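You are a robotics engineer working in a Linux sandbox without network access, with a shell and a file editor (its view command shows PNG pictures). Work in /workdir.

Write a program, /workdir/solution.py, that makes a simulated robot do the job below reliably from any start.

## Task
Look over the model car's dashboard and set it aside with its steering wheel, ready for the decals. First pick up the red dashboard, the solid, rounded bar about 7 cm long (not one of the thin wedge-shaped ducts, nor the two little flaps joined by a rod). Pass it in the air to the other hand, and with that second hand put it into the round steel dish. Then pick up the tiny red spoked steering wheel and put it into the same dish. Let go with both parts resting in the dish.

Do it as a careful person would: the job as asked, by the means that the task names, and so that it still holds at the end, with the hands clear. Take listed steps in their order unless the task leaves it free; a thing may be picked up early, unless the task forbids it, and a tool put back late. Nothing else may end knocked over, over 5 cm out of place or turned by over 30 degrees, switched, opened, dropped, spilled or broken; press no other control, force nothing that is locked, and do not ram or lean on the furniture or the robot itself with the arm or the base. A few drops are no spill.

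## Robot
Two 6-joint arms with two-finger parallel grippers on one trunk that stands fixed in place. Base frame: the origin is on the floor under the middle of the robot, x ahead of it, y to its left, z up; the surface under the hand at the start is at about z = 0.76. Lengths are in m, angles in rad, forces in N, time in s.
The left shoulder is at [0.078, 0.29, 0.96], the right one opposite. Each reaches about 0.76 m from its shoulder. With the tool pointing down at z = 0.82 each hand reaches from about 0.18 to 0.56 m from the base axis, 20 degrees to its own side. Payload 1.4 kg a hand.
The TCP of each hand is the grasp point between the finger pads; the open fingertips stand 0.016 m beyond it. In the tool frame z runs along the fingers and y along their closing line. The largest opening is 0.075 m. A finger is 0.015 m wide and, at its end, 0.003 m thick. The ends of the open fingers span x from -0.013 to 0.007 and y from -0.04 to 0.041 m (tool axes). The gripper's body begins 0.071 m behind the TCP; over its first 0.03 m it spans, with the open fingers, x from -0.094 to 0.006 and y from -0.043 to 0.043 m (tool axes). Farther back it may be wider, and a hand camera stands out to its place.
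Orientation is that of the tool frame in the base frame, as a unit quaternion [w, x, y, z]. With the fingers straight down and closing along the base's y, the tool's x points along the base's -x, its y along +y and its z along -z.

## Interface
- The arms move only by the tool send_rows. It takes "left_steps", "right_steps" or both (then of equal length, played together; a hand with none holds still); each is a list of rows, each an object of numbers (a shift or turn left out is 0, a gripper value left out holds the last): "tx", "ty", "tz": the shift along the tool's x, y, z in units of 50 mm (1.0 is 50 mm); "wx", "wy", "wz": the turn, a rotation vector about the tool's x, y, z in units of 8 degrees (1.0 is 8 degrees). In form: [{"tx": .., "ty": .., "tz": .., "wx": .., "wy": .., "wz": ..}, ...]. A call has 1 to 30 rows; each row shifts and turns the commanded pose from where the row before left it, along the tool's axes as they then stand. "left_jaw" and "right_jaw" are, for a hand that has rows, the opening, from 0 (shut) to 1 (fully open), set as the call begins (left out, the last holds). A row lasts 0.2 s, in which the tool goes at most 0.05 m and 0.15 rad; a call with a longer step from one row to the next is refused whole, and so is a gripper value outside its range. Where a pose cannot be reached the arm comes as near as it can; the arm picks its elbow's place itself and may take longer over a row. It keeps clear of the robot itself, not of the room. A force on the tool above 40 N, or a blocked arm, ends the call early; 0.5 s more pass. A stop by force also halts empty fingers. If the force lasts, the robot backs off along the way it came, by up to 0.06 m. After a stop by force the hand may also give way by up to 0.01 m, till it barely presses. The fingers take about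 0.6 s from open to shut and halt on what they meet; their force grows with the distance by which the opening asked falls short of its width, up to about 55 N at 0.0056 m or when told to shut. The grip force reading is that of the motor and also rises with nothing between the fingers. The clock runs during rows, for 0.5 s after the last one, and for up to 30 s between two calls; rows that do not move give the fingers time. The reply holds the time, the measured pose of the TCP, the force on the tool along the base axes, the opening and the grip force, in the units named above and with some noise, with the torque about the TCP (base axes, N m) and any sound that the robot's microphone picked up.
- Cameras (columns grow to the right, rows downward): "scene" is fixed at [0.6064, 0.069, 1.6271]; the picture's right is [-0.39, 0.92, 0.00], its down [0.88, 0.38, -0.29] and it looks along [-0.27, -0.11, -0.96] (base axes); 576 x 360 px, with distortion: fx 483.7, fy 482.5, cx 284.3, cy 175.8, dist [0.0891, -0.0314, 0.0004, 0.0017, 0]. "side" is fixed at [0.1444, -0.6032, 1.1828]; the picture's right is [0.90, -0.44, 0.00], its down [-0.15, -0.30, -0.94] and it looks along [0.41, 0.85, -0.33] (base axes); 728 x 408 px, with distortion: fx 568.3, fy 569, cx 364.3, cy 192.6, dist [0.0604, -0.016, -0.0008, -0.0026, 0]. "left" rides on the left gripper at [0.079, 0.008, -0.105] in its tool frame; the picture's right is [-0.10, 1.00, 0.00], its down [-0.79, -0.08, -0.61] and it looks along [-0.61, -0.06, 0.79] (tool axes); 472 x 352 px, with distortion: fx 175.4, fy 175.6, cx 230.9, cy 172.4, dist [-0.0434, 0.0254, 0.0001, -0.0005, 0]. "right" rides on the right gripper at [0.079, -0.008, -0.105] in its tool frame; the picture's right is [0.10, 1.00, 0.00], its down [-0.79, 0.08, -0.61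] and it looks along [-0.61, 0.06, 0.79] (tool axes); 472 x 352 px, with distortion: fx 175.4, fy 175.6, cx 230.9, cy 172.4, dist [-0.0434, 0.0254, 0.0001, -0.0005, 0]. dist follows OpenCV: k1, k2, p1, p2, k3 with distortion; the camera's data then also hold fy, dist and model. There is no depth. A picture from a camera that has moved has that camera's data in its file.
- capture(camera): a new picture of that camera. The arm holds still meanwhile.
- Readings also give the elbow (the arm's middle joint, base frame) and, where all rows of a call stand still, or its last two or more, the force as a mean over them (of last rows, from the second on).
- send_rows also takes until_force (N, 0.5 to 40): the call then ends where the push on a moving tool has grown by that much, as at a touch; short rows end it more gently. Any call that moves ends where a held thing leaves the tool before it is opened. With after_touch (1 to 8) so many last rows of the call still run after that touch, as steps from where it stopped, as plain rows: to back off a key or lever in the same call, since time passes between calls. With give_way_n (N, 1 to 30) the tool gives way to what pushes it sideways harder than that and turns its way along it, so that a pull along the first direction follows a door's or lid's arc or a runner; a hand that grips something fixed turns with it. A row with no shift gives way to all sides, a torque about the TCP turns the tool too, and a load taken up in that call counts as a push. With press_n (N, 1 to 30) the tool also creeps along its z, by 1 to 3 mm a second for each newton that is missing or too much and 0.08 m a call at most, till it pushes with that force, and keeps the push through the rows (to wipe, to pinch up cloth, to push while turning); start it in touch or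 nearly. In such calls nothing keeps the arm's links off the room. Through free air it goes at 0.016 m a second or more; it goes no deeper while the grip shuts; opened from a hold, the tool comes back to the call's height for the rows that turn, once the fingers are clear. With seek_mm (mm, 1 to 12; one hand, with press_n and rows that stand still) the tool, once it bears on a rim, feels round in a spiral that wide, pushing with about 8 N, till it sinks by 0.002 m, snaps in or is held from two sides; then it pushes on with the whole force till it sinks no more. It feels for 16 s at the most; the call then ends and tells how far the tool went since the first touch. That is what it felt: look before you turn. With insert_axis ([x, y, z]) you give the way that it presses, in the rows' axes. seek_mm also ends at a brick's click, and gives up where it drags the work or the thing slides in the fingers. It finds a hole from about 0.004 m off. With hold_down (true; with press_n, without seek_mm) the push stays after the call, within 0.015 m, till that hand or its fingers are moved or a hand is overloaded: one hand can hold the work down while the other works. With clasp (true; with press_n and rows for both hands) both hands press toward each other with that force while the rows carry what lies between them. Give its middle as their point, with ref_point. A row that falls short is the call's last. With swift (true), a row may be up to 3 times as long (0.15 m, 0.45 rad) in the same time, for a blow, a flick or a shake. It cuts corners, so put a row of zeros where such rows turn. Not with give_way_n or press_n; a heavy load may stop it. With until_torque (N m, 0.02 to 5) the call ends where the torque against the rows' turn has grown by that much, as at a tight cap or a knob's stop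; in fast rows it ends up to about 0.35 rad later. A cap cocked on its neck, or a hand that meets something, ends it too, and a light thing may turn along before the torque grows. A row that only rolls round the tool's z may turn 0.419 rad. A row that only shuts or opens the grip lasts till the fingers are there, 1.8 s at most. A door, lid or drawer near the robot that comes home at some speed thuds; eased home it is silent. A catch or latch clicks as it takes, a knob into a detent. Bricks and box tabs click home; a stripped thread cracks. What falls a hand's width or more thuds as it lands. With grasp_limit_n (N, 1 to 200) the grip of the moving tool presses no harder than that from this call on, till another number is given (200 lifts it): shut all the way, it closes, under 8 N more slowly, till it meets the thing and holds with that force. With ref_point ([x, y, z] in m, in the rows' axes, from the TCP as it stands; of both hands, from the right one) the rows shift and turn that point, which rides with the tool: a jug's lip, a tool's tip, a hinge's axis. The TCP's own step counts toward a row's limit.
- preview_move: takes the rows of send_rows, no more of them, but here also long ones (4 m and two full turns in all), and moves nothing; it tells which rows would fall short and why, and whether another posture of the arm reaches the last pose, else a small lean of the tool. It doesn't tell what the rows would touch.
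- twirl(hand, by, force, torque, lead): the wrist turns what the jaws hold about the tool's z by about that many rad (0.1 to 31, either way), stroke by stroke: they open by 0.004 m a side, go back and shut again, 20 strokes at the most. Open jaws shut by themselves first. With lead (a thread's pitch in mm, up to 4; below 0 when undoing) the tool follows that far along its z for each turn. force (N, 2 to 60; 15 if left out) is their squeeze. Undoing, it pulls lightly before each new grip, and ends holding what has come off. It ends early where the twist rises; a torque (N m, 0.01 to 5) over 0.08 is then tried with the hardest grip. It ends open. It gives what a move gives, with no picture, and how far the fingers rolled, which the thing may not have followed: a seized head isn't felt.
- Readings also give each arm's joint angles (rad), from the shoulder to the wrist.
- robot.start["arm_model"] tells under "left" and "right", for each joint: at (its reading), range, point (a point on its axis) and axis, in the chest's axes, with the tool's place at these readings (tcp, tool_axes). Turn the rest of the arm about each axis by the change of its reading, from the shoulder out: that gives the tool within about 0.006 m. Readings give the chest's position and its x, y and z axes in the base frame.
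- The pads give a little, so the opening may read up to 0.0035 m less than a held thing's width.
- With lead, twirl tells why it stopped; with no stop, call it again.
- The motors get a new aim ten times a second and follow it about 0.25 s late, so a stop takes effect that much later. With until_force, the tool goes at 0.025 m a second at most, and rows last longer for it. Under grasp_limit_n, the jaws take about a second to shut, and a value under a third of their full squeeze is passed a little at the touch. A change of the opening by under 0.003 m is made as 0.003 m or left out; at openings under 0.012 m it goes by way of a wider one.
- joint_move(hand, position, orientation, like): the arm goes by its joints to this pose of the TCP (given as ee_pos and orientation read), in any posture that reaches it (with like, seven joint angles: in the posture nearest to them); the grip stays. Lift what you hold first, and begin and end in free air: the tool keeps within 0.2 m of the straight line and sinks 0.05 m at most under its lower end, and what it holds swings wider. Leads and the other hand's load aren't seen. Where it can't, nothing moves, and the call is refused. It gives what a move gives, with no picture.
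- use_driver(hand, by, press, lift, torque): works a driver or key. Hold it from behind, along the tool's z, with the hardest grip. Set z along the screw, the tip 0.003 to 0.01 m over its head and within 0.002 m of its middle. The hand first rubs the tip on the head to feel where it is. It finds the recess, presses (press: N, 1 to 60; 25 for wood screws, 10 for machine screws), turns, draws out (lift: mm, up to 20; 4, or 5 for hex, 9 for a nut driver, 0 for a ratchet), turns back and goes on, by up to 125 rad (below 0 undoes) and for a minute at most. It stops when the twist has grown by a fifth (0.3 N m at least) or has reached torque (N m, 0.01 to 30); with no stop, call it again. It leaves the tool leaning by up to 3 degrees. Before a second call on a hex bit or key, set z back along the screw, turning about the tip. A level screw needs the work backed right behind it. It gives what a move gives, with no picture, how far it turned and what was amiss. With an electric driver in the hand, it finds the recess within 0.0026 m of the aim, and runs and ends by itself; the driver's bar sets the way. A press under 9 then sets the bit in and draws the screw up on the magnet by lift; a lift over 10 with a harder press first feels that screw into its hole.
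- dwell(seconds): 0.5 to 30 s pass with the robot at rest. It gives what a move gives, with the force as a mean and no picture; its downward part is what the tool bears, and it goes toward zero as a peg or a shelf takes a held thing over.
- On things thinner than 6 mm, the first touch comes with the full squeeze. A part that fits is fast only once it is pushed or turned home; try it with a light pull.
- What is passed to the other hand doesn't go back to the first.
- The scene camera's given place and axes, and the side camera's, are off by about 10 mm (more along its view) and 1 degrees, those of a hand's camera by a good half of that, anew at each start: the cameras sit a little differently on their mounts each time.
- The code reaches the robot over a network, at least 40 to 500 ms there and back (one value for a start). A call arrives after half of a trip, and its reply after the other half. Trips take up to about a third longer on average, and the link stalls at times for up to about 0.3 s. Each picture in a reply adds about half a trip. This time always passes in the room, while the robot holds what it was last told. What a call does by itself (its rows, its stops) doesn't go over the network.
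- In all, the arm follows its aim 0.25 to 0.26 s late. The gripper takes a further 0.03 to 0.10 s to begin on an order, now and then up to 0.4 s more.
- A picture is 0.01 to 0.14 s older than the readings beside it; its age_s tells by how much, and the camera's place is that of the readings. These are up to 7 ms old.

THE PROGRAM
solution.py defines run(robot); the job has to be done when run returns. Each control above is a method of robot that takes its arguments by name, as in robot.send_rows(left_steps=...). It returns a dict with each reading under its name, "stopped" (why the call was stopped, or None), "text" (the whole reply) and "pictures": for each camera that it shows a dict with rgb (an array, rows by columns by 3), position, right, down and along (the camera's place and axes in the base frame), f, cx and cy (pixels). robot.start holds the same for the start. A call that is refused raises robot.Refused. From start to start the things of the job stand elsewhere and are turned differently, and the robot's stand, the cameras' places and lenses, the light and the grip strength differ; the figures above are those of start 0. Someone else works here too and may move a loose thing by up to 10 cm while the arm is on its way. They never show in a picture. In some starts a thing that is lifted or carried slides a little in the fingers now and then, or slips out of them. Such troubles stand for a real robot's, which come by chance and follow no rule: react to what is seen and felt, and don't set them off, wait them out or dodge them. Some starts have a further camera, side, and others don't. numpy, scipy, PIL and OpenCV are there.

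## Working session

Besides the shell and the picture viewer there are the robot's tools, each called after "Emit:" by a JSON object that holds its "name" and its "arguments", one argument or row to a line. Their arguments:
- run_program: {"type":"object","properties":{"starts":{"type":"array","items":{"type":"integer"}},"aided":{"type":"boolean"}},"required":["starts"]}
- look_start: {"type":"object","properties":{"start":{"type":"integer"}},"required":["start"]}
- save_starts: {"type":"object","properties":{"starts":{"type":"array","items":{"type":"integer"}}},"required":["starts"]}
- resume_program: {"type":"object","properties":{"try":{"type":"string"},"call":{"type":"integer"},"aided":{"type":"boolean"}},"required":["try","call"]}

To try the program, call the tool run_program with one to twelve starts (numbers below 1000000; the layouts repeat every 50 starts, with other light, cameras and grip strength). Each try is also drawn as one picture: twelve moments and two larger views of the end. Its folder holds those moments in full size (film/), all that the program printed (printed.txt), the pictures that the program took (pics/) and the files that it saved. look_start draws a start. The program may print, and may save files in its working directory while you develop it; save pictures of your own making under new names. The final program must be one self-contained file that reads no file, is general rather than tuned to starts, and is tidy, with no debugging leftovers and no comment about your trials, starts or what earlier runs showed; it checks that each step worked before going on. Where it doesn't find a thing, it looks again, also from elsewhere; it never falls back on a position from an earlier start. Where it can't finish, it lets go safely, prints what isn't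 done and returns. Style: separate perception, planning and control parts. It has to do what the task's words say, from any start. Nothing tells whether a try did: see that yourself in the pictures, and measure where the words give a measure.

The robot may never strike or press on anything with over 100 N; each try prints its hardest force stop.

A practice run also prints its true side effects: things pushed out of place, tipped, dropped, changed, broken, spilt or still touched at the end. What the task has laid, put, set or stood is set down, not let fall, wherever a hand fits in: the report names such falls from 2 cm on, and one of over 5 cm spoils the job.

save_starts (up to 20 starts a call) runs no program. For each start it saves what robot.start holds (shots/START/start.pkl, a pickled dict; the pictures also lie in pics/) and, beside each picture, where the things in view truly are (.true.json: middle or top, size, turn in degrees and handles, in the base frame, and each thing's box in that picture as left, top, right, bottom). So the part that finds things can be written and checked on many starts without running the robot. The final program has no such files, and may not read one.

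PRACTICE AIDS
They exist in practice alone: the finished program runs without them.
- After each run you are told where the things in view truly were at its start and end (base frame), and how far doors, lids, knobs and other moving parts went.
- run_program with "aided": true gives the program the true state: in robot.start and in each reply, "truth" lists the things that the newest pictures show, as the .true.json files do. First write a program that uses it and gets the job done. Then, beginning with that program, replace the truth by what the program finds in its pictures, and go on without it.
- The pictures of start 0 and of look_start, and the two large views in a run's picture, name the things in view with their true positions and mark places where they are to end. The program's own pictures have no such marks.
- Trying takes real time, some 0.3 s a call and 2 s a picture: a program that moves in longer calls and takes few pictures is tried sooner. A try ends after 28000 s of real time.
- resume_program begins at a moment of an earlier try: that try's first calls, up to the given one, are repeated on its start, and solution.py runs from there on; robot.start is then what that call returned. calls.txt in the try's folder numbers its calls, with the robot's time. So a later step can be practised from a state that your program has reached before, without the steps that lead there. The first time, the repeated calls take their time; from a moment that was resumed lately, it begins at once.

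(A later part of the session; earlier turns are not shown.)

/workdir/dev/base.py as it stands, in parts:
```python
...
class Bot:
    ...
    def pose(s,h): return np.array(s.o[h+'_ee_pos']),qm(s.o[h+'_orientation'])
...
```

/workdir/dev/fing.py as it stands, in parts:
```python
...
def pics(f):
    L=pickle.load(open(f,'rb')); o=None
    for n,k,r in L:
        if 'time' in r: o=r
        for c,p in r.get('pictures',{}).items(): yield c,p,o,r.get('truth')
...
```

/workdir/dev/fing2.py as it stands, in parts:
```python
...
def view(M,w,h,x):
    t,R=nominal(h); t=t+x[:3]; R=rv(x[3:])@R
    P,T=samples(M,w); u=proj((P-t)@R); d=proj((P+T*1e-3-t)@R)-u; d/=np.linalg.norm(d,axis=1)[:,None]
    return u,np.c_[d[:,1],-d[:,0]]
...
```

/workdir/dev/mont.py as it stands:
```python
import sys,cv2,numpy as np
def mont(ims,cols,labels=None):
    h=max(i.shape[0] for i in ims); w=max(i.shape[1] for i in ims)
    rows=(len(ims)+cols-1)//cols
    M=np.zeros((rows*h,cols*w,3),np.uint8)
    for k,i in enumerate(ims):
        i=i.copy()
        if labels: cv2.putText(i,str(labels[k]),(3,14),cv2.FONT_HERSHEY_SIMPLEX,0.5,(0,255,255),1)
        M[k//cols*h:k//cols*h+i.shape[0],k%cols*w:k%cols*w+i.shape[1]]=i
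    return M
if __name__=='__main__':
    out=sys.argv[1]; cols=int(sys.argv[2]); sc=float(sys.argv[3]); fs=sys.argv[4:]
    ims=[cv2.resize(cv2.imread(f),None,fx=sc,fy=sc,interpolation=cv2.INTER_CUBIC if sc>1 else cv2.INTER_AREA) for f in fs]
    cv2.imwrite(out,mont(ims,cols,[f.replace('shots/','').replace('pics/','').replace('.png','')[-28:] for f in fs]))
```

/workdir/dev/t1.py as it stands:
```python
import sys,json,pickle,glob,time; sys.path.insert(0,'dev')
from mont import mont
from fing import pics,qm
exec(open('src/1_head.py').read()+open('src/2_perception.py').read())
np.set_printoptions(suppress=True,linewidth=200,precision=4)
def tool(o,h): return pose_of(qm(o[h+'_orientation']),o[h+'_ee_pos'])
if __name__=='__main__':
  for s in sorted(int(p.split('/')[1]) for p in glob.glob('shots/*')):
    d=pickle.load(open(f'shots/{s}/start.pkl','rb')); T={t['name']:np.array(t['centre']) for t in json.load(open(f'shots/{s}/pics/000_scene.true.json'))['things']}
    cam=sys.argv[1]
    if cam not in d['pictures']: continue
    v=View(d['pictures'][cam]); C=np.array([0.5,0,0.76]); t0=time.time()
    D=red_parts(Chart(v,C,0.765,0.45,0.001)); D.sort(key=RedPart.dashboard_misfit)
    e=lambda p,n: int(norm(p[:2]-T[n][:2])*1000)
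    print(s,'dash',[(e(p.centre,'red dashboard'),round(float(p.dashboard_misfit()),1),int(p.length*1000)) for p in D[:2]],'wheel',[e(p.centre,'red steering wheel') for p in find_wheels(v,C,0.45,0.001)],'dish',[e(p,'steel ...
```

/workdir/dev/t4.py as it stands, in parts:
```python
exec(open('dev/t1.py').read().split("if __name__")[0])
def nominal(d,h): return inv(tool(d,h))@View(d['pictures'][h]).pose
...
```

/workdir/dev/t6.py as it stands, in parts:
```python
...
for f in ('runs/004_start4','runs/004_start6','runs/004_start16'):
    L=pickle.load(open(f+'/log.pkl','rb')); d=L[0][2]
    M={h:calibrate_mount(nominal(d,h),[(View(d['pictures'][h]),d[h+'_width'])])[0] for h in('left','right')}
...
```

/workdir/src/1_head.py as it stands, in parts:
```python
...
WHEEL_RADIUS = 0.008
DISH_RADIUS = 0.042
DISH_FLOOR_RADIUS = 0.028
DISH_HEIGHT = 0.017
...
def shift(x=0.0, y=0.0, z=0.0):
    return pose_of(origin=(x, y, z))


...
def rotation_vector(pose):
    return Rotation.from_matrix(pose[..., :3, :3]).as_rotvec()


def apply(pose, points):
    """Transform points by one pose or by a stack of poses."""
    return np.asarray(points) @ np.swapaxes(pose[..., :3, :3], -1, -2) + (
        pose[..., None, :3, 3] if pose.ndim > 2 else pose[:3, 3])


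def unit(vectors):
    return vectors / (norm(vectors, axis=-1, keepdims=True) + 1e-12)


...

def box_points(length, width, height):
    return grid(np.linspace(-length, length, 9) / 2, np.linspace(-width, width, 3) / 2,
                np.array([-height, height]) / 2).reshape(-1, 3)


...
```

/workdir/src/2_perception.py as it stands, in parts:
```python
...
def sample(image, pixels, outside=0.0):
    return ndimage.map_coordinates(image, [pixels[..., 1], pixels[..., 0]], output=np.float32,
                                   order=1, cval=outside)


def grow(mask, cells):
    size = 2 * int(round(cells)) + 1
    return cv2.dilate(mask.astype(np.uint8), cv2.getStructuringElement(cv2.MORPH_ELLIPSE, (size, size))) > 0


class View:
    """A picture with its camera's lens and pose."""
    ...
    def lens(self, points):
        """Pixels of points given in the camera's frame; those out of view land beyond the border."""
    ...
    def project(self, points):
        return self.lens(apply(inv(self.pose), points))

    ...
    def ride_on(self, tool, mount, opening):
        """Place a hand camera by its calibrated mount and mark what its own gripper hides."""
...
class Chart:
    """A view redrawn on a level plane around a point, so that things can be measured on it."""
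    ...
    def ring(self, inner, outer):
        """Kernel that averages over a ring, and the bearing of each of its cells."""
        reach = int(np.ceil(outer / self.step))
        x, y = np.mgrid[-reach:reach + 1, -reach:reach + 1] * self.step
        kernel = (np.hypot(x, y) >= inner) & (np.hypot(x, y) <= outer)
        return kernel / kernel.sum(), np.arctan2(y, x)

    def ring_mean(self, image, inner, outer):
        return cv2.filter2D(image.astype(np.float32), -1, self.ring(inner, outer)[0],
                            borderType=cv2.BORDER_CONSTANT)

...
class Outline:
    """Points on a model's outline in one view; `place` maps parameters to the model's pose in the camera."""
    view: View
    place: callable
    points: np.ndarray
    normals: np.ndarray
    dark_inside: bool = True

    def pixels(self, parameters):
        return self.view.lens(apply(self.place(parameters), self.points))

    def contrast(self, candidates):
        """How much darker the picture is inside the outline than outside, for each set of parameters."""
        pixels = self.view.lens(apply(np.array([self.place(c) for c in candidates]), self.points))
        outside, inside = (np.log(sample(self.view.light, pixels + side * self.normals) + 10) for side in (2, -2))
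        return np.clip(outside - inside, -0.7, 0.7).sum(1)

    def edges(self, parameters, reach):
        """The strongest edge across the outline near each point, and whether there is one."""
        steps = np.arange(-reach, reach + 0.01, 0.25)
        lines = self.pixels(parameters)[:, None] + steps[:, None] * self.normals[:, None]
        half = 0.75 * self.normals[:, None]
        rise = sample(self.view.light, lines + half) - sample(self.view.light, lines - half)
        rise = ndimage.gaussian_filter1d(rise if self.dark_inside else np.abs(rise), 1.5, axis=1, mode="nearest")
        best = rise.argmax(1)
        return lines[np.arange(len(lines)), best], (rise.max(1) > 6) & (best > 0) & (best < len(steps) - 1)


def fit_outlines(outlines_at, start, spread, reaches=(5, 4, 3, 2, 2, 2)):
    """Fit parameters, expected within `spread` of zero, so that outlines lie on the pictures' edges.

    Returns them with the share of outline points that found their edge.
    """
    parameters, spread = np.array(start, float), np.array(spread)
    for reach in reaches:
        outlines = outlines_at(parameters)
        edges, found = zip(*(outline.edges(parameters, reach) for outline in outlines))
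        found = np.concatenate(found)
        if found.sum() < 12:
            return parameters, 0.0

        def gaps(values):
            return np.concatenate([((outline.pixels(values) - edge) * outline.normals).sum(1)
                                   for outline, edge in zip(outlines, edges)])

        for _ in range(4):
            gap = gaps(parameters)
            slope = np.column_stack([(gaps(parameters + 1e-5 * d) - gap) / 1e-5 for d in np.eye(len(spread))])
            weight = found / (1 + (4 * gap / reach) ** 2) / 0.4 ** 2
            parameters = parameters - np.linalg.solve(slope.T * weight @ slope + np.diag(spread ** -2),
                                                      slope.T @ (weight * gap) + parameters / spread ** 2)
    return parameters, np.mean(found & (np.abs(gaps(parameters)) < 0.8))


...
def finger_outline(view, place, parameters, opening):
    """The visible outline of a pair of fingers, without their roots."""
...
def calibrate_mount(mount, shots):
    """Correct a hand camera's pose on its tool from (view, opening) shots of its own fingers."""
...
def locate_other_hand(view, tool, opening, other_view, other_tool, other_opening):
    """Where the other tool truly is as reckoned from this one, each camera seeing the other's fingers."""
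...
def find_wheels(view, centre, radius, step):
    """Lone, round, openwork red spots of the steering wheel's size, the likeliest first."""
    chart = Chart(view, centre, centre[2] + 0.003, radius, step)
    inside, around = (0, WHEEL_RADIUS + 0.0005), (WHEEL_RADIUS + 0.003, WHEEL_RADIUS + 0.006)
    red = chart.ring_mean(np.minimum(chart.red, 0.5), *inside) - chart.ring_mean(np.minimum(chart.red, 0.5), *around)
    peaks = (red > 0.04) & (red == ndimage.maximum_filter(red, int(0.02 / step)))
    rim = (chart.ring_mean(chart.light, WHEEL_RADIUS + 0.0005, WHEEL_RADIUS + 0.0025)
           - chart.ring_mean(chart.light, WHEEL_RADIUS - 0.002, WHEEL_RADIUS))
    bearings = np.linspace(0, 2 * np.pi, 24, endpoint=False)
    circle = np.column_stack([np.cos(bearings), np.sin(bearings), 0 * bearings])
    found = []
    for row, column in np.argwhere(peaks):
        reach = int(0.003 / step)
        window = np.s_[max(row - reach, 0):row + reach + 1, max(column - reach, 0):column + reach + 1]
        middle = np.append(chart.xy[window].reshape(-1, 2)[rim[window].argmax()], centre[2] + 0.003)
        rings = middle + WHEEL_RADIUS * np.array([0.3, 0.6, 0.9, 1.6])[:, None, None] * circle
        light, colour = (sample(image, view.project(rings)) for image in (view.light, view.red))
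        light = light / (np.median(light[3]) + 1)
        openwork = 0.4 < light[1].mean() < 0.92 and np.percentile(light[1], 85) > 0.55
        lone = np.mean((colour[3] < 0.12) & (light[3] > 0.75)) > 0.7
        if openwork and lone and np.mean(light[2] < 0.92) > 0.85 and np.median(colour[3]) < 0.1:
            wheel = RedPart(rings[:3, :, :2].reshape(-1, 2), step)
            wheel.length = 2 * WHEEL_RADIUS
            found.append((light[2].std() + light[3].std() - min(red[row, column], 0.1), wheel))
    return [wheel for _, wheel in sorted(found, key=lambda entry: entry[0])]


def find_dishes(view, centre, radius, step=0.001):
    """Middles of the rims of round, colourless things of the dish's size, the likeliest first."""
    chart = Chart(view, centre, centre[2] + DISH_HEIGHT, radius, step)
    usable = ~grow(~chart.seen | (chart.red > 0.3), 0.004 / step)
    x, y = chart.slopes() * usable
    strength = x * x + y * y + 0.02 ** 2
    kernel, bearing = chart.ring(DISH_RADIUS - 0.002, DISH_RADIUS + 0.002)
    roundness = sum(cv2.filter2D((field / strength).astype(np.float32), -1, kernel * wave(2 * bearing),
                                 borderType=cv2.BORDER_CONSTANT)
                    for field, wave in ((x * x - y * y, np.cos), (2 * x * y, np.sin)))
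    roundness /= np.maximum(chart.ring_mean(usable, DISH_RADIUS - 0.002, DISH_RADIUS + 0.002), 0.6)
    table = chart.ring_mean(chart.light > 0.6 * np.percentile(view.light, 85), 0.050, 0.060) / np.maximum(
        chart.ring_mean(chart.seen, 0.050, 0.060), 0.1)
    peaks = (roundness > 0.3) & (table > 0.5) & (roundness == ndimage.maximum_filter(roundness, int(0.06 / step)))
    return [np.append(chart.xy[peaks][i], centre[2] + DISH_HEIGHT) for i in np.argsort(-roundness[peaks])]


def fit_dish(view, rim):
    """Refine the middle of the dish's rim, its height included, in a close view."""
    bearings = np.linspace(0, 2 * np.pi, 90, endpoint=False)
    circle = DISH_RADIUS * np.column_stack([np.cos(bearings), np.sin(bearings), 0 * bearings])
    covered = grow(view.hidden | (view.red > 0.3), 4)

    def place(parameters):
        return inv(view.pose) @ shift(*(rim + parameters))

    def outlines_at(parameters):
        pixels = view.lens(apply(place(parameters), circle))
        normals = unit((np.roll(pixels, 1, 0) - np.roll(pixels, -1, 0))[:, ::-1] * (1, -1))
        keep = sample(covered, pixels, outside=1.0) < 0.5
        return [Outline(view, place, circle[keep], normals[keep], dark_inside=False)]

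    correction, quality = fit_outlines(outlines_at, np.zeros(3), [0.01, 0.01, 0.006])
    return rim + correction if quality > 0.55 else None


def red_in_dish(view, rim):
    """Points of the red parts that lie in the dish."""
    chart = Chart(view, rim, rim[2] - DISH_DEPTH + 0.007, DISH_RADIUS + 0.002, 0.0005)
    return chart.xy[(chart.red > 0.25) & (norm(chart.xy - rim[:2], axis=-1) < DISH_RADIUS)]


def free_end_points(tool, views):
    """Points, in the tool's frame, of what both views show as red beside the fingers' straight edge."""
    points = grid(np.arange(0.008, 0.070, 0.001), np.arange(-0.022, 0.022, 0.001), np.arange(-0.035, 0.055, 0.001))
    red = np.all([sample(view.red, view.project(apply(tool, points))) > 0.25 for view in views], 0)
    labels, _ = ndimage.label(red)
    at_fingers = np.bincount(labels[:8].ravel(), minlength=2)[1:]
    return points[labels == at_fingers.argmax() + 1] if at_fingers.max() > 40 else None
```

View /workdir/dev/m.png

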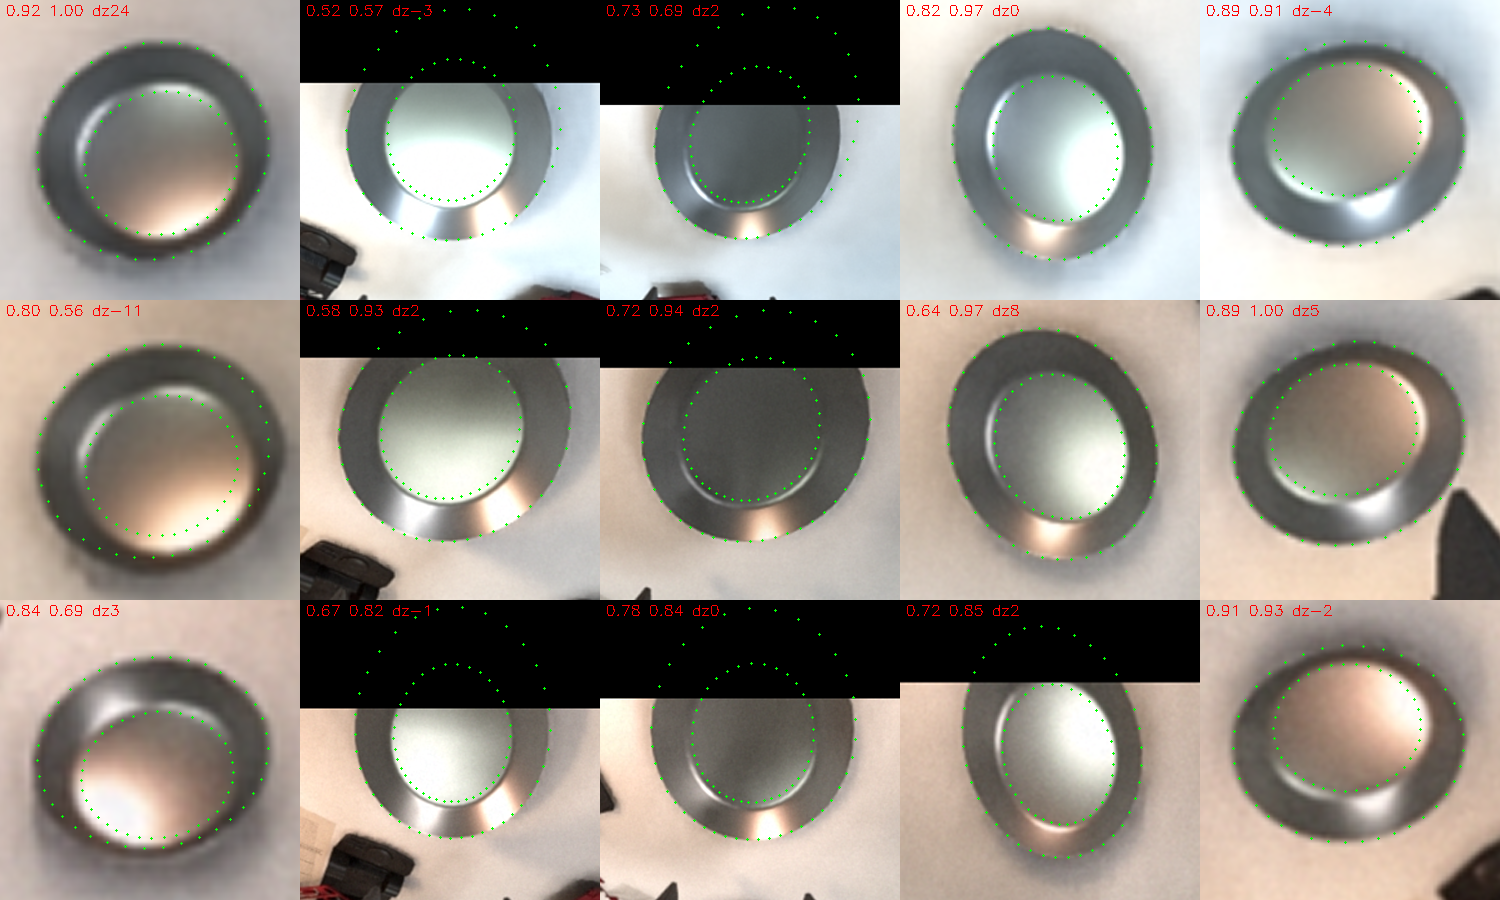

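```bash
cd /workdir && python - <<'EOF'
p='src/2_perception.py'; s=open(p).read()
old=s[s.index("def find_dishes("):s.index("def red_in_dish(")]
new='''def fit_dish(view, rim):
    """Refine the middle of the dish's rim, its height included, and rate how much it looks like the dish."""
    covered = grow(view.hidden | (view.red > 0.3), 3)
    edge = circle(DISH_RADIUS, 90)
    millimetre = np.ptp(view.project(rim + edge), axis=0).max() / (2000 * DISH_RADIUS)

    def place(parameters):
        return inv(view.pose) @ shift(*(rim + parameters))

    def outlines_at(parameters):
        pixels = view.lens(apply(place(parameters), edge))
        normals = unit((np.roll(pixels, 1, 0) - np.roll(pixels, -1, 0))[:, ::-1] * (1, -1))
        normals *= np.sign(np.sum(normals * (pixels - pixels.mean(0))))
        keep = sample(covered, pixels, outside=1.0) < 0.5
        return [Outline(view, place, edge[keep], normals[keep])]

    reaches = np.maximum(millimetre * np.array([5, 4, 3, 2, 2, 2]), 2)
    correction, quality = fit_outlines(outlines_at, np.zeros(3), [0.01, 0.01, 0.005], reaches)
    wall = view.project(rim + correction + circle(DISH_RADIUS - 0.004, 90) - (0, 0, 0.004))
    wall = np.log(sample(view.light, wall[sample(covered, wall, outside=1.0) < 0.5]) + 20)
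    even = np.mean(np.abs(np.diff(wall)) < 0.1) if len(wall) >= 30 else 0
    return rim + correction, quality * even


def find_dishes(view, centre, radius, step):
    """Middles of the rims of round, dark-walled things of the dish's size, the likeliest first."""
    chart = Chart(view, centre, centre[2] + DISH_HEIGHT, radius, step)
    usable = ~grow(~chart.seen | (chart.red > 0.3), 0.004 / step)
    slopes = chart.slopes() * usable
    slopes *= norm(slopes, axis=0) / (norm(slopes, axis=0) ** 2 + 0.02 ** 2)
    band = DISH_RADIUS - 0.002, DISH_RADIUS + 0.002
    kernel, bearing = chart.ring(*band)
    outward = sum(cv2.filter2D(slope.astype(np.float32), -1, kernel * wave(bearing), borderType=cv2.BORDER_CONSTANT)
                  for slope, wave in zip(slopes, (np.cos, np.sin)))
    outward /= np.maximum(chart.ring_mean(usable, *band), 0.5)
    peaks = (outward > 0.3) & (outward == ndimage.maximum_filter(outward, int(0.06 / step)))
    fits = [fit_dish(view, np.append(xy, centre[2] + DISH_HEIGHT)) for xy in chart.xy[peaks]]
    rated = [(quality * roundness, rim) for (rim, quality), roundness in zip(fits, outward[peaks])]
    return [rim for rating, rim in sorted(rated, key=lambda entry: -entry[0]) if rating > 0.25]


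'''
s=s.replace(old,new)
s=s.replace('''    normals: np.ndarray
    dark_inside: bool = True
''','''    normals: np.ndarray
''').replace("ndimage.gaussian_filter1d(rise if self.dark_inside else np.abs(rise), 1.5","ndimage.gaussian_filter1d(rise, 1.5")
s=s.replace("np.abs(gaps(parameters)) < 0.8))","np.abs(gaps(parameters)) < 0.4 * reach))")
s=s.replace('''    bearings = np.linspace(0, 2 * np.pi, 24, endpoint=False)
    circle = np.column_stack([np.cos(bearings), np.sin(bearings), 0 * bearings])
''','').replace("middle + WHEEL_RADIUS * np.array([0.3, 0.6, 0.9, 1.6])[:, None, None] * circle","middle + np.array([0.3, 0.6, 0.9, 1.6])[:, None, None] * circle(WHEEL_RADIUS, 24)")
open(p,'w').write(s)
p='src/1_head.py'; s=open(p).read()
s=s.replace('''def box_points(''','''def circle(radius, count):
    bearings = np.linspace(0, 2 * np.pi, count, endpoint=False)
    return radius * np.column_stack([np.cos(bearings), np.sin(bearings), np.zeros(count)])


def box_points(''').replace("DISH_FLOOR_RADIUS = 0.028","DISH_FLOOR_RADIUS = 0.029")
open(p,'w').write(s)
EOF
cat > dev/t5.py <<'EOF'
exec(open('dev/t1.py').read().split("if __name__")[0].replace("exec(open('src/1_head.py').read()+open('src/2_perception.py').read())",
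"""exec((open('src/1_head.py').read()+open('src/2_perception.py').read()).replace('return [rim for rating, rim in sorted(rated, key=lambda entry: -entry[0]) if rating > 0.25]','return sorted(rated, key=lambda entry: -entry[0])'))"""))
def nominal(d,h): return inv(tool(d,h))@View(d['pictures'][h]).pose
def rep(tag,v,T,C,r):
    print(tag,[(int(norm(x[:2]-T[:2])*1000),round(float(s),2),int((x[2]-.777)*1000)) for s,x in find_dishes(v,C,r,0.001)[:3]])
for s in range(20):
    d=pickle.load(open(f'shots/{s}/start.pkl','rb')); T={t['name']:np.array(t['centre']) for t in json.load(open(f'shots/{s}/pics/000_scene.true.json'))['things']}['steel parts dish']
    for c in ('scene','side'):
        if c in d['pictures']: rep((s,c),View(d['pictures'][c]),T,np.array([0.5,0,0.76]),0.35)
for f in sys.argv[1:]:
    L=pickle.load(open(f+'/log.pkl','rb')); d=L[0][2]
    M={h:calibrate_mount(nominal(d,h),[(View(d['pictures'][h]),d[h+'_width'])])[0] for h in('left','right')}
    T={t['name']:np.array(t['centre']) for t in d['truth']}['steel parts dish']
    for i,(c,p,o,_) in enumerate(pics(f+'/log.pkl')):
        if c not in M: continue
        v=View(p).ride_on(tool(o,c),M[c],o[c+'_width']); dd=v.pose[:3,3]-T
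        if dd[2]/norm(dd)>0.66: rep((f[-2:],i,round(float(norm(dd)),2),round(float(dd[2]/norm(dd)),2)),v,T,np.r_[T[:2],0.76],0.17)
EOF
python dev/t5.py runs/004_start4 runs/004_start6 runs/004_start16 runs/003_start0 runs/003_start3 runs/003_start7
```

```text
(0, 'scene') [(16, 0.94, 12), (124, 0.3, 7), (269, 0.21, 0)]
(0, 'side') [(15, 0.42, 6), (124, 0.38, 1), (139, 0.18, 9)]
(1, 'scene') [(3, 0.75, 33), (143, 0.23, 0), (409, 0.13, 15)]
(1, 'side') [(128, 0.32, 1), (92, 0.22, -2), (195, 0.17, 1)]
(2, 'scene') [(23, 0.79, 39), (174, 0.16, -3), (133, 0.15, 0)]
(2, 'side') [(171, 0.39, 0), (22, 0.35, 20), (152, 0.24, 1)]
(3, 'scene') [(17, 0.6, 45), (451, 0.15, -5), (385, 0.13, 0)]
(3, 'side') [(41, 0.31, -5), (156, 0.2, -3), (292, 0.07, 0)]
(4, 'scene') [(16, 0.93, 22), (128, 0.13, 3), (368, 0.13, 1)]
(4, 'side') [(214, 0.41, 4), (36, 0.36, 2), (142, 0.13, 1)]
(5, 'scene') [(10, 0.76, 47), (135, 0.18, 1), (176, 0.17, -1)]
(5, 'side') [(54, 0.41, 0), (219, 0.36, 0), (223, 0.18, -3)]
(6, 'scene') [(7, 0.76, 46), (262, 0.15, 4), (335, 0.14, 1)]
(6, 'side') [(234, 0.29, 0), (250, 0.28, 0), (10, 0.24, -5)]
(7, 'scene') [(15, 0.79, 38), (181, 0.18, -2), (371, 0.17, 0)]
(7, 'side') [(21, 0.25, -4), (138, 0.12, 0), (344, 0.07, 0)]
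(8, 'scene') [(12, 0.91, 28), (420, 0.17, -2), (195, 0.15, 4)]
(8, 'side') [(33, 0.31, 0), (209, 0.12, -8), (259, 0.1, 0)]
(9, 'scene') [(23, 0.91, 23), (99, 0.13, -1), (139, 0.13, 2)]
(9, 'side') [(17, 0.39, 5), (159, 0.3, 2), (113, 0.19, 12)]
(10, 'scene') [(14, 0.89, 31), (169, 0.16, 6), (434, 0.15, 0)]
(10, 'side') [(196, 0.38, 2), (46, 0.33, -6), (181, 0.21, -1)]
(11, 'scene') [(18, 0.87, 33), (148, 0.29, 0), (326, 0.14, 1)]
(11, 'side') [(18, 0.44, 16), (118, 0.24, 3), (381, 0.1, 1)]
(12, 'scene') [(28, 0.77, 50), (411, 0.13, 2), (293, 0.11, -3)]
(12, 'side') [(136, 0.34, 0), (55, 0.2, 13), (300, 0.07, 1)]
(13, 'scene') [(23, 0.94, 20), (112, 0.14, 0), (256, 0.14, 2)]
(13, 'side') [(24, 0.33, -4), (185, 0.29, 0), (139, 0.13, 0)]
(14, 'scene') [(27, 0.94, 21), (105, 0.14, 5), (148, 0.13, -2)]
(14, 'side') [(9, 0.55, 8), (137, 0.31, 0), (144, 0.22, 0)]
(15, 'scene') [(21, 0.94, 19), (178, 0.24, -2), (142, 0.19, -1)]
(15, 'side') [(16, 0.53, 9), (98, 0.34, 13), (476, 0.08, 0)]
(16, 'scene') [(19, 0.73, 26), (315, 0.21, 0), (455, 0.16, -1)]
(16, 'side') [(239, 0.31, 0), (239, 0.29, 0), (35, 0.26, -2)]
(17, 'scene') [(2, 0.84, 40), (157, 0.18, -3), (114, 0.15, 2)]
(17, 'side') [(193, 0.42, 5), (17, 0.32, 18), (117, 0.17, -5)]
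(18, 'scene') [(7, 0.88, 24), (124, 0.16, 2), (163, 0.15, 1)]
(18, 'side') [(14, 0.34, -18), (255, 0.24, 0), (149, 0.11, -2)]
(19, 'scene') [(18, 0.88, 28), (423, 0.14, -4), (385, 0.13, -4)]
(19, 'side') [(223, 0.37, 2), (46, 0.28, -13), (154, 0.13, 1)]
('t4', 1, 0.48, 0.74) [(149, 0.26, -3), (57, 0.26, 8), (102, 0.17, 5)]
('t4', 15, 0.3, 0.67) [(129, 0.31, 18), (26, 0.15, 11)]
('t4', 19, 0.14, 0.81) [(1, 0.38, -5), (120, 0.13, -8), (157, 0.0, 2)]
('t4', 20, 0.13, 0.81) [(8, 0.3, -4), (159, 0.14, 0), (111, 0.08, 0)]
('t4', 21, 0.14, 0.81) [(17, 0.42, 0), (122, 0.23, 4), (111, 0.0, 19)]
('t4', 22, 0.24, 0.98) [(23, 0.75, 0), (138, 0.0, 1)]
('t4', 23, 0.27, 0.88) [(13, 0.83, -4), (118, 0.4, -2), (161, 0.0, -5)]
('t6', 1, 0.44, 0.68) [(17, 0.4, 1), (106, 0.19, 0), (153, 0.12, -1)]
('t6', 15, 0.28, 0.69) [(13, 0.34, -1), (125, 0.22, 10)]
('t6', 19, 0.13, 0.83) [(3, 0.46, 2), (158, 0.22, -9)]
('t6', 20, 0.13, 0.83) [(4, 0.35, 2), (122, 0.08, -8), (163, 0.0, 9)]
('t6', 21, 0.13, 0.83) [(4, 0.57, 2), (114, 0.2, 0), (171, 0.17, 2)]
('t6', 22, 0.24, 0.97) [(7, 0.54, 7), (128, 0.15, -7)]
('t6', 23, 0.27, 0.87) [(4, 0.88, 4), (103, 0.11, -4), (135, 0.0, 1)]
('16', 1, 0.43, 0.7) [(18, 0.44, -4), (93, 0.18, -6), (128, 0.08, 0)]
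('16', 19, 0.13, 0.85) [(4, 0.64, -1), (106, 0.1, -4)]
('16', 20, 0.13, 0.85) [(5, 0.28, -1), (170, 0.19, 1), (124, 0.09, -3)]
('16', 21, 0.13, 0.84) [(4, 0.52, 0), (163, 0.41, 0), (105, 0.15, 13)]
('16', 22, 0.24, 0.98) [(7, 0.57, 2), (103, 0.0, -13)]
('16', 23, 0.28, 0.84) [(7, 0.84, -1), (105, 0.32, 0)]
('t0', 26, 0.21, 0.68) [(3, 0.37, 1), (146, 0.3, -4), (173, 0.15, -1)]
('t0', 28, 0.34, 0.66) []
('t3', 26, 0.2, 0.69) [(4, 0.35, 3), (165, 0.28, -7), (123, 0.0, 0)]
('t7', 1, 0.52, 0.69) [(12, 0.41, 5), (109, 0.31, -2)]
('t7', 15, 0.21, 0.69) [(15, 0.36, 6), (129, 0.15, 1)]
('t7', 17, 0.37, 0.67) [(6, 0.39, 3), (120, 0.0, 0)]
('t7', 25, 0.27, 0.67) [(0, 0.4, 1), (146, 0.37, -4)]
('t7', 26, 0.2, 0.75) [(3, 0.48, 5), (159, 0.37, 0), (118, 0.14, -3)]
('t7', 28, 0.33, 0.72) [(209, 0.06, 5)]
('t7', 30, 0.29, 0.72) []
('t7', 32, 0.26, 0.7) [(219, 0.06, 8), (174, 0.0, 4)]
```

```bash
cd /workdir && cat > dev/t7.py <<'EOF'
exec(open('dev/t1.py').read().split("if __name__")[0].replace("exec(open('src/1_head.py').read()+open('src/2_perception.py').read())",
"""exec((open('src/1_head.py').read()+open('src/2_perception.py').read()).replace('return other_tool @ correction if quality > 0.55 else None','return other_tool @ correction, quality'))"""))
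def nominal(d,h): return inv(tool(d,h))@View(d['pictures'][h]).pose
ims=[]
for f in ('runs/003_start0','runs/003_start3','runs/003_start7'):
    L=pickle.load(open(f+'/log.pkl','rb')); d=L[0][2]
    M={h:calibrate_mount(nominal(d,h),[(View(d['pictures'][h]),d[h+'_width'])])[0] for h in('left','right')}
    P=[x for x in pics(f+'/log.pkl') if x[0] in M][-6:]
    for k in range(3):
        (_,pr,o,_),(_,pl,_,_)=P[2*k:2*k+2]; TR,TL=tool(o,'right'),tool(o,'left')
        vr=View(pr).ride_on(TR,M['right'],o['right_width']); vl=View(pl).ride_on(TL,M['left'],o['left_width']); t0=time.time()
        X,q=locate_other_hand(vr,TR,o['right_width'],vl,TL,o['left_width'])
        print(f,k,round(q,2),((X[:3,3]-TL[:3,3])*1000).round(1),np.degrees(rotation_vector(X@inv(TL))).round(1),round(time.time()-t0,1))
        for p,v,T,w in ((pr,vr,X,o['left_width']),(pl,vl,TL@inv(X)@TR,o['right_width'])):
            im=cv2.resize(p['rgb'][30:230,110:360,::-1],None,fx=2,fy=2,interpolation=cv2.INTER_CUBIC)
            ol=finger_outline(v,lambda _:inv(v.pose)@T,None,w)
            for a in ol.pixels(None): cv2.circle(im,tuple(((a-[110,30])*2+0.5).round().astype(int).tolist()),1,(0,255,0),-1)
            if k==1 or f[-1]=='0': ims.append(im)
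cv2.imwrite('dev/m.png',mont(ims,4))
EOF
python dev/t7.py
```

```text
runs/003_start0 0 0.84 [-0.5 10.3  6.1] [ 0.5 -4.1  4.5] 0.5
runs/003_start0 1 0.85 [-1.8 11.3  5.3] [ 0.2 -4.2  4.7] 0.5
runs/003_start0 2 0.8 [-1.6 11.3  4.8] [ 0.3 -4.   5.1] 0.5
runs/003_start3 0 0.82 [ 8.1 10.7  4.1] [ 5.8  5.8 -2.3] 0.5
runs/003_start3 1 0.85 [8.6 9.4 3.4] [ 5.3  6.2 -2.6] 0.5
runs/003_start3 2 0.9 [ 6.5 11.3  3.1] [ 5.   6.3 -1.7] 0.5
runs/003_start7 0 0.81 [-2.8  6.   6.1] [4.8 1.6 2.6] 0.5
runs/003_start7 1 0.81 [-2.1  4.6  4.7] [4.1 1.7 2.7] 0.5
runs/003_start7 2 0.88 [-3.2  5.3  4.4] [3.3 1.9 3.1] 0.5
```

View /workdir/dev/m.png

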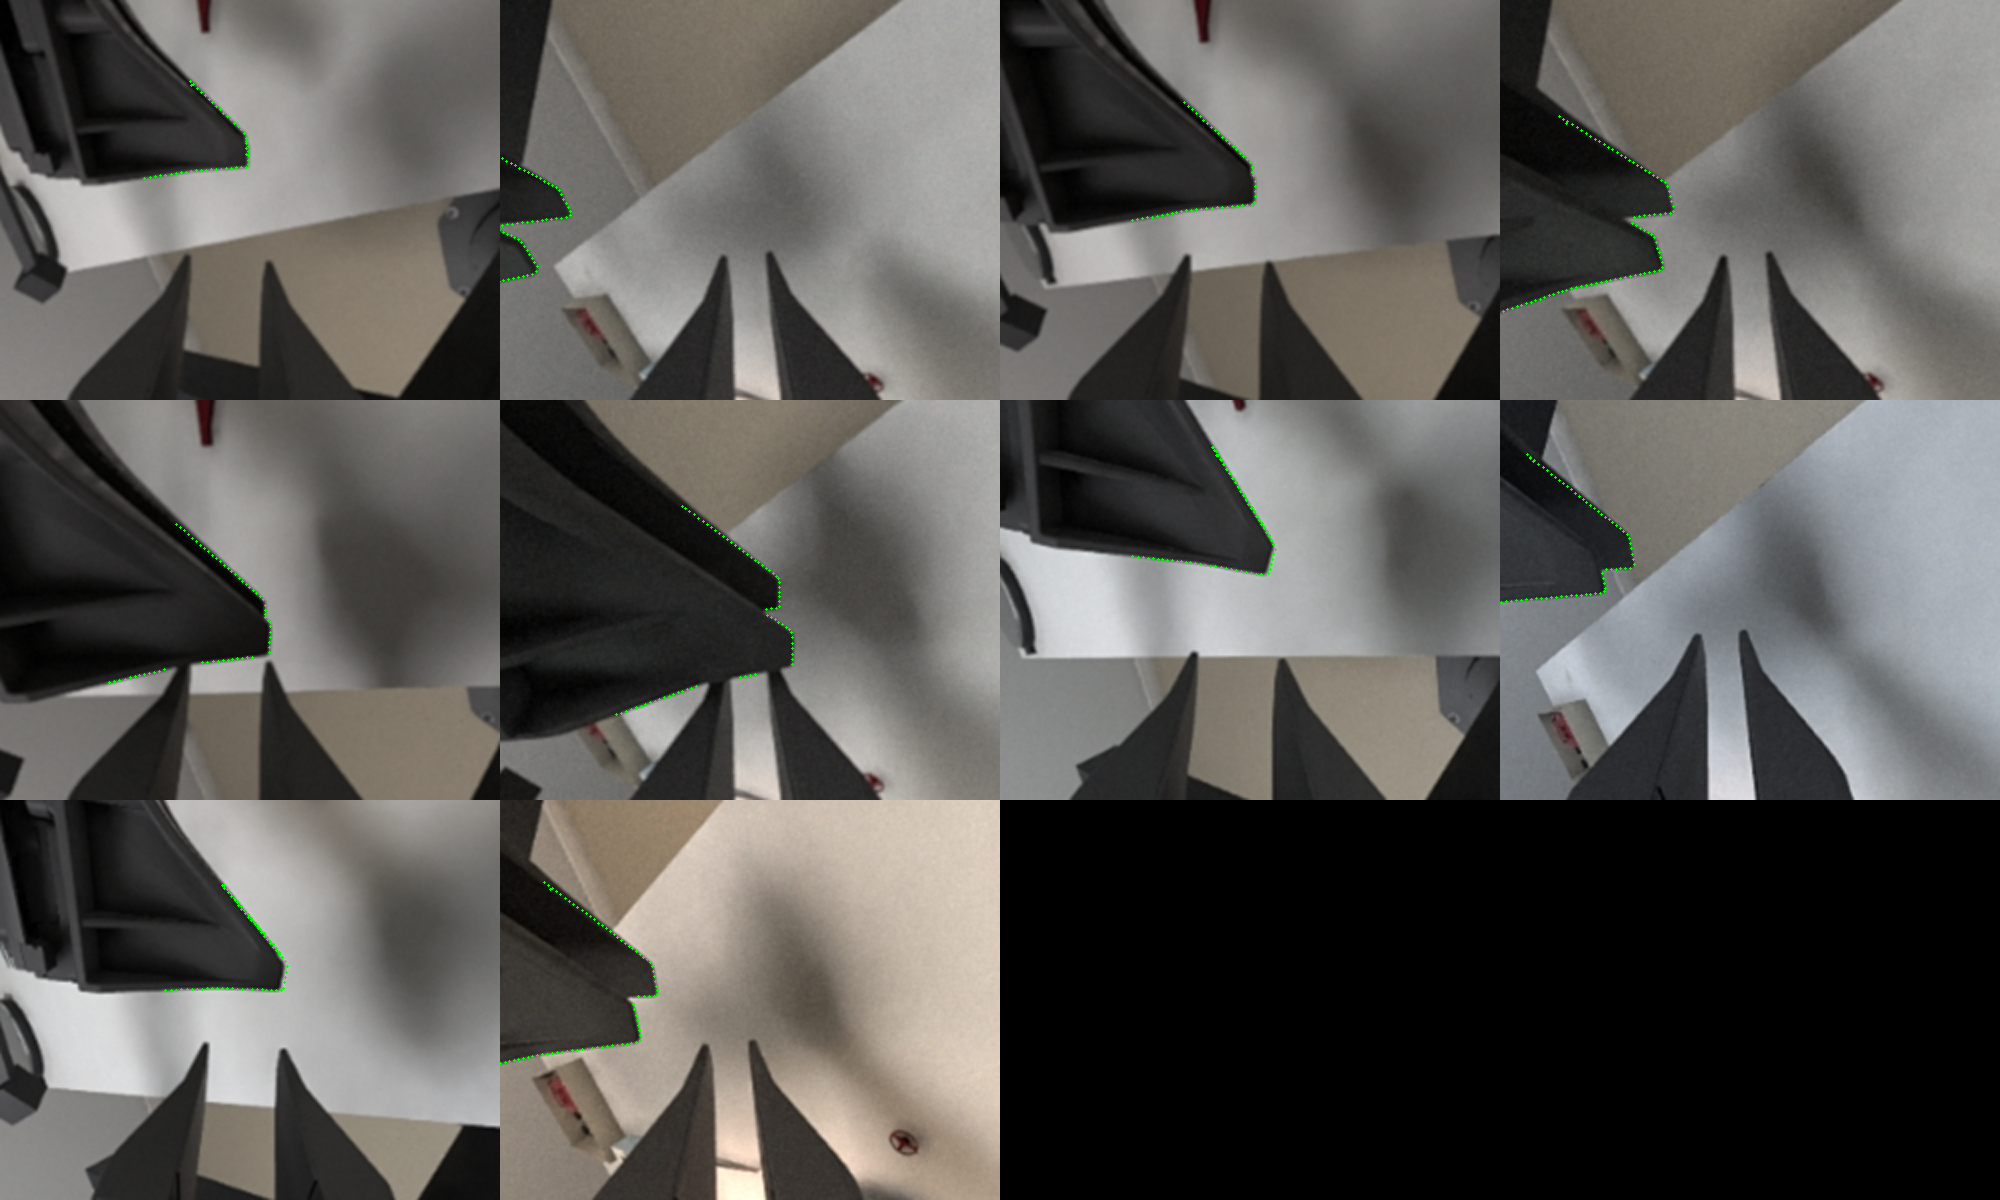

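```bash
cd /workdir && cat dev/e1.py; ls runs/002_start0; python - <<'EOF'
import pickle,numpy as np
L=pickle.load(open('runs/002_start0/log.pkl','rb'))
for n,k,o in L[1:]:
    if n!='send_rows': continue
    h='left' if 'left_steps' in k else 'right'
    s=np.array([[r.get(a,0) for a in('tx','ty','tz')] for r in k[h+'_steps']]).sum(0)*50
    print(h[0],s.round(1),{a:b for a,b in k.items() if 'steps' not in a},np.round(np.array(o[h+'_ee_pos'])*1000,1),o[h+'_contact_force'],o[h+'_width'],o['stopped'])
EOF
```

```text
def run(robot):
    r=Log(robot)
    try:
        b=Bot(r); T={t['name']:t for t in robot.start['truth']} if isinstance(robot.start['truth'],list) else robot.start['truth']
        print(robot.start['truth'])
        h='left'
        b.move(h,[0.38,0.2,0.86],DOWN); print(b.o['text']); print(list(b.o))
        b.jaw(h,0.075); b.jaw(h,0.075)
        b.move(h,[0.38,0.2,0.86],DOWN)
        b.move(h,[0.38,0.2,0.86],DOWN)
        b.jaw(h,0.03); print(b.o['text'])
        o=r.capture(camera='left'); print(o['text'],list(o))
        b.move(h,[0.38,0.2,0.80],DOWN)
        b.move(h,[0.38,0.2,0.80],DOWN)
        for i in range(12):
            b.o=r.send_rows(left_steps=[{'tz':0.003/0.05},{},{},{}]); b.show(h,'dn')
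        print(b.o['text'])
        o=r.capture(camera='left');o=r.capture(camera='side')
        for i in range(6):
            b.o=r.send_rows(left_steps=[{'tz':-0.003/0.05},{},{},{}]); b.show(h,'up')
        b.move(h,[0.38,0.2,0.80],DOWN)
        b.o=r.send_rows(left_steps=[{'tz':0.003/0.05}]*12,until_force=5); b.show(h,'until'); print(b.o['text'])
        b.move(h,[0.38,0.2,0.80],DOWN)
        b.o=r.send_rows(left_steps=[{}]*15,press_n=2); b.show(h,'press'); print(b.o['text'])
        b.move(h,[0.38,0.2,0.86],DOWN)
        print(r.preview_move(left_steps=[{'tx':-5}]))
    finally: r.save()
calls.txt
film
film.png
log.pkl
pics
printed.txt
solution.py
l [-78.3  54.8 108.5] {} [379.9 200.1 862. ] [-6.0, 1.3, 0.0] 0.075 None
l [0. 0. 0.] {'left_jaw': 1.0} [380.4 200.4 861.9] [-2.6, 0.2, 1.1] 0.075 None
l [0. 0. 0.] {'left_jaw': 1.0} [380.4 200.4 861.9] [-3.2, 0.3, 0.9] 0.075 None
l [ 0.4 -0.4  1.9] {} [381.9 199.5 860.5] [0.6, -0.3, 1.0] 0.075 None
l [1.9 0.5 0.5] {} [378.9 200.6 858.2] [3.7, -0.9, 0.4] 0.075 None
l [0. 0. 0.] {'left_jaw': 0.4} [378.  201.2 858.2] [-3.1, 0.1, -0.3] 0.0295 None
l [-2.3 -1.4 58.2] {} [382.7 199.2 803.2] [1.2, -0.2, 2.0] 0.0295 None
l [2.7 0.8 3.2] {} [378.8 199.2 799.5] [-2.8, 1.0, 0.5] 0.0295 None
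l [0. 0. 3.] {} [379.8 199.3 797. ] [-1.0, -0.1, 0.0] 0.0295 None
l [0. 0. 3.] {} [379.9 199.1 794.7] [0.0, -0.4, 1.5] 0.0295 None
l [0. 0. 3.] {} [380.2 199.  791.4] [-0.8, -0.1, 2.5] 0.0295 None
l [0. 0. 3.] {} [379.4 199.1 788.3] [-0.1, -0.3, 2.6] 0.0295 None
l [0. 0. 3.] {} [379.7 199.3 785.4] [-0.2, 0.1, 1.4] 0.0295 None
l [0. 0. 3.] {} [378.8 199.5 782.5] [-0.4, 0.0, 1.4] 0.0295 None
l [0. 0. 3.] {} [378.7 199.2 779.1] [0.0, -0.3, 1.5] 0.0295 None
l [0. 0. 3.] {} [379.4 199.  776.5] [0.2, 0.0, 2.2] 0.0295 None
l [0. 0. 3.] {} [379.4 198.9 776.3] [-0.2, -0.1, 3.7] 0.0295 None
l [0. 0. 3.] {} [379.4 198.8 776.2] [-0.4, 0.2, 6.2] 0.0295 None
l [0. 0. 3.] {} [379.1 198.4 776. ] [-2.2, 0.6, 8.1] 0.0295 None
l [0. 0. 3.] {} [379.  198.3 775.9] [-2.2, 1.5, 9.5] 0.0295 None
l [ 0.  0. -3.] {} [379.  198.2 775.9] [-1.4, 1.3, 8.4] 0.0295 None
l [ 0.  0. -3.] {} [379.1 198.7 776. ] [-0.7, -1.3, 5.4] 0.0295 None
l [ 0.  0. -3.] {} [379.  198.5 776.1] [0.2, 0.3, 4.1] 0.0295 None
l [ 0.  0. -3.] {} [379.1 198.7 776.2] [-0.3, -0.2, 3.2] 0.0295 None
l [ 0.  0. -3.] {} [379.1 198.8 776.3] [0.7, -0.2, 0.6] 0.0295 None
l [ 0.  0. -3.] {} [377.1 199.5 777. ] [0.1, -0.6, -2.1] 0.0295 None
l [ -2.7   0.4 -23. ] {} [376.9 200.8 794.6] [4.0, -2.4, -1.8] 0.0295 None
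l [ 0.  0. 36.] {'until_force': 5} [382.4 198.6 776.5] [4.4, -1.5, 1.5] 0.0295 stopped in row 12 (left hand): the force on the tool changed by as much as was asked; the commanded pose now lies on the row's line, as far along as the tool got
l [  2.2   1.3 -23.5] {} [371.9 202.2 793.4] [-0.7, 0.3, -2.4] 0.0295 None
l [0 0 0] {'press_n': 2} [379.9 200.3 776.3] [0.5, -0.9, 4.6] 0.0295 None
l [ -0.1  -0.3 -83.7] {} [373.  202.4 847. ] [-0.1, -0.5, -2.9] 0.0295 None
```

```bash
cd /workdir && python - <<'EOF'
import json,glob,collections
S=collections.defaultdict(set)
for f in glob.glob('shots/*/pics/*.true.json'):
    for t in json.load(open(f))['things']:
        if 'size' in t: S[t['name']].add(tuple(t['size']))
for k,v in S.items(): print(k,sorted(v)[:3],len(v))
EOF
```

```text
red dashboard [(0.067, 0.019, 0.01)] 1
steel parts dish [(0.088, 0.084, 0.017)] 1
red steering wheel [(0.017, 0.017, 0.004)] 1
steel tweezers [(0.12, 0.006, 0.008)] 1
red cabin tub [(0.095, 0.07, 0.021)] 1
grey sanding stick [(0.09, 0.014, 0.005)] 1
steel paint stirrer [(0.113, 0.006, 0.002)] 1
yellow cement brush [(0.178, 0.006, 0.006)] 1
wide green paintbrush [(0.178, 0.006, 0.006)] 1
display turntable [(0.193, 0.215, 0.026)] 1
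fine blue paintbrush [(0.178, 0.006, 0.006)] 1
red car seat [(0.03, 0.019, 0.032)] 1
left-hand red intake duct [(0.058, 0.02, 0.009)] 1
red headlamp cover pair [(0.059, 0.015, 0.003)] 1
right-hand red intake duct [(0.058, 0.02, 0.009)] 1
grey brake disc [(0.013, 0.013, 0.003)] 1
red roof panel [(0.031, 0.034, 0.001)] 1
toothpick [(0.066, 0.002, 0.002), (0.068, 0.002, 0.002)] 2
black chassis pan [(0.08, 0.189, 0.021)] 1
kit box lid [(0.304, 0.194, 0.04)] 1
```

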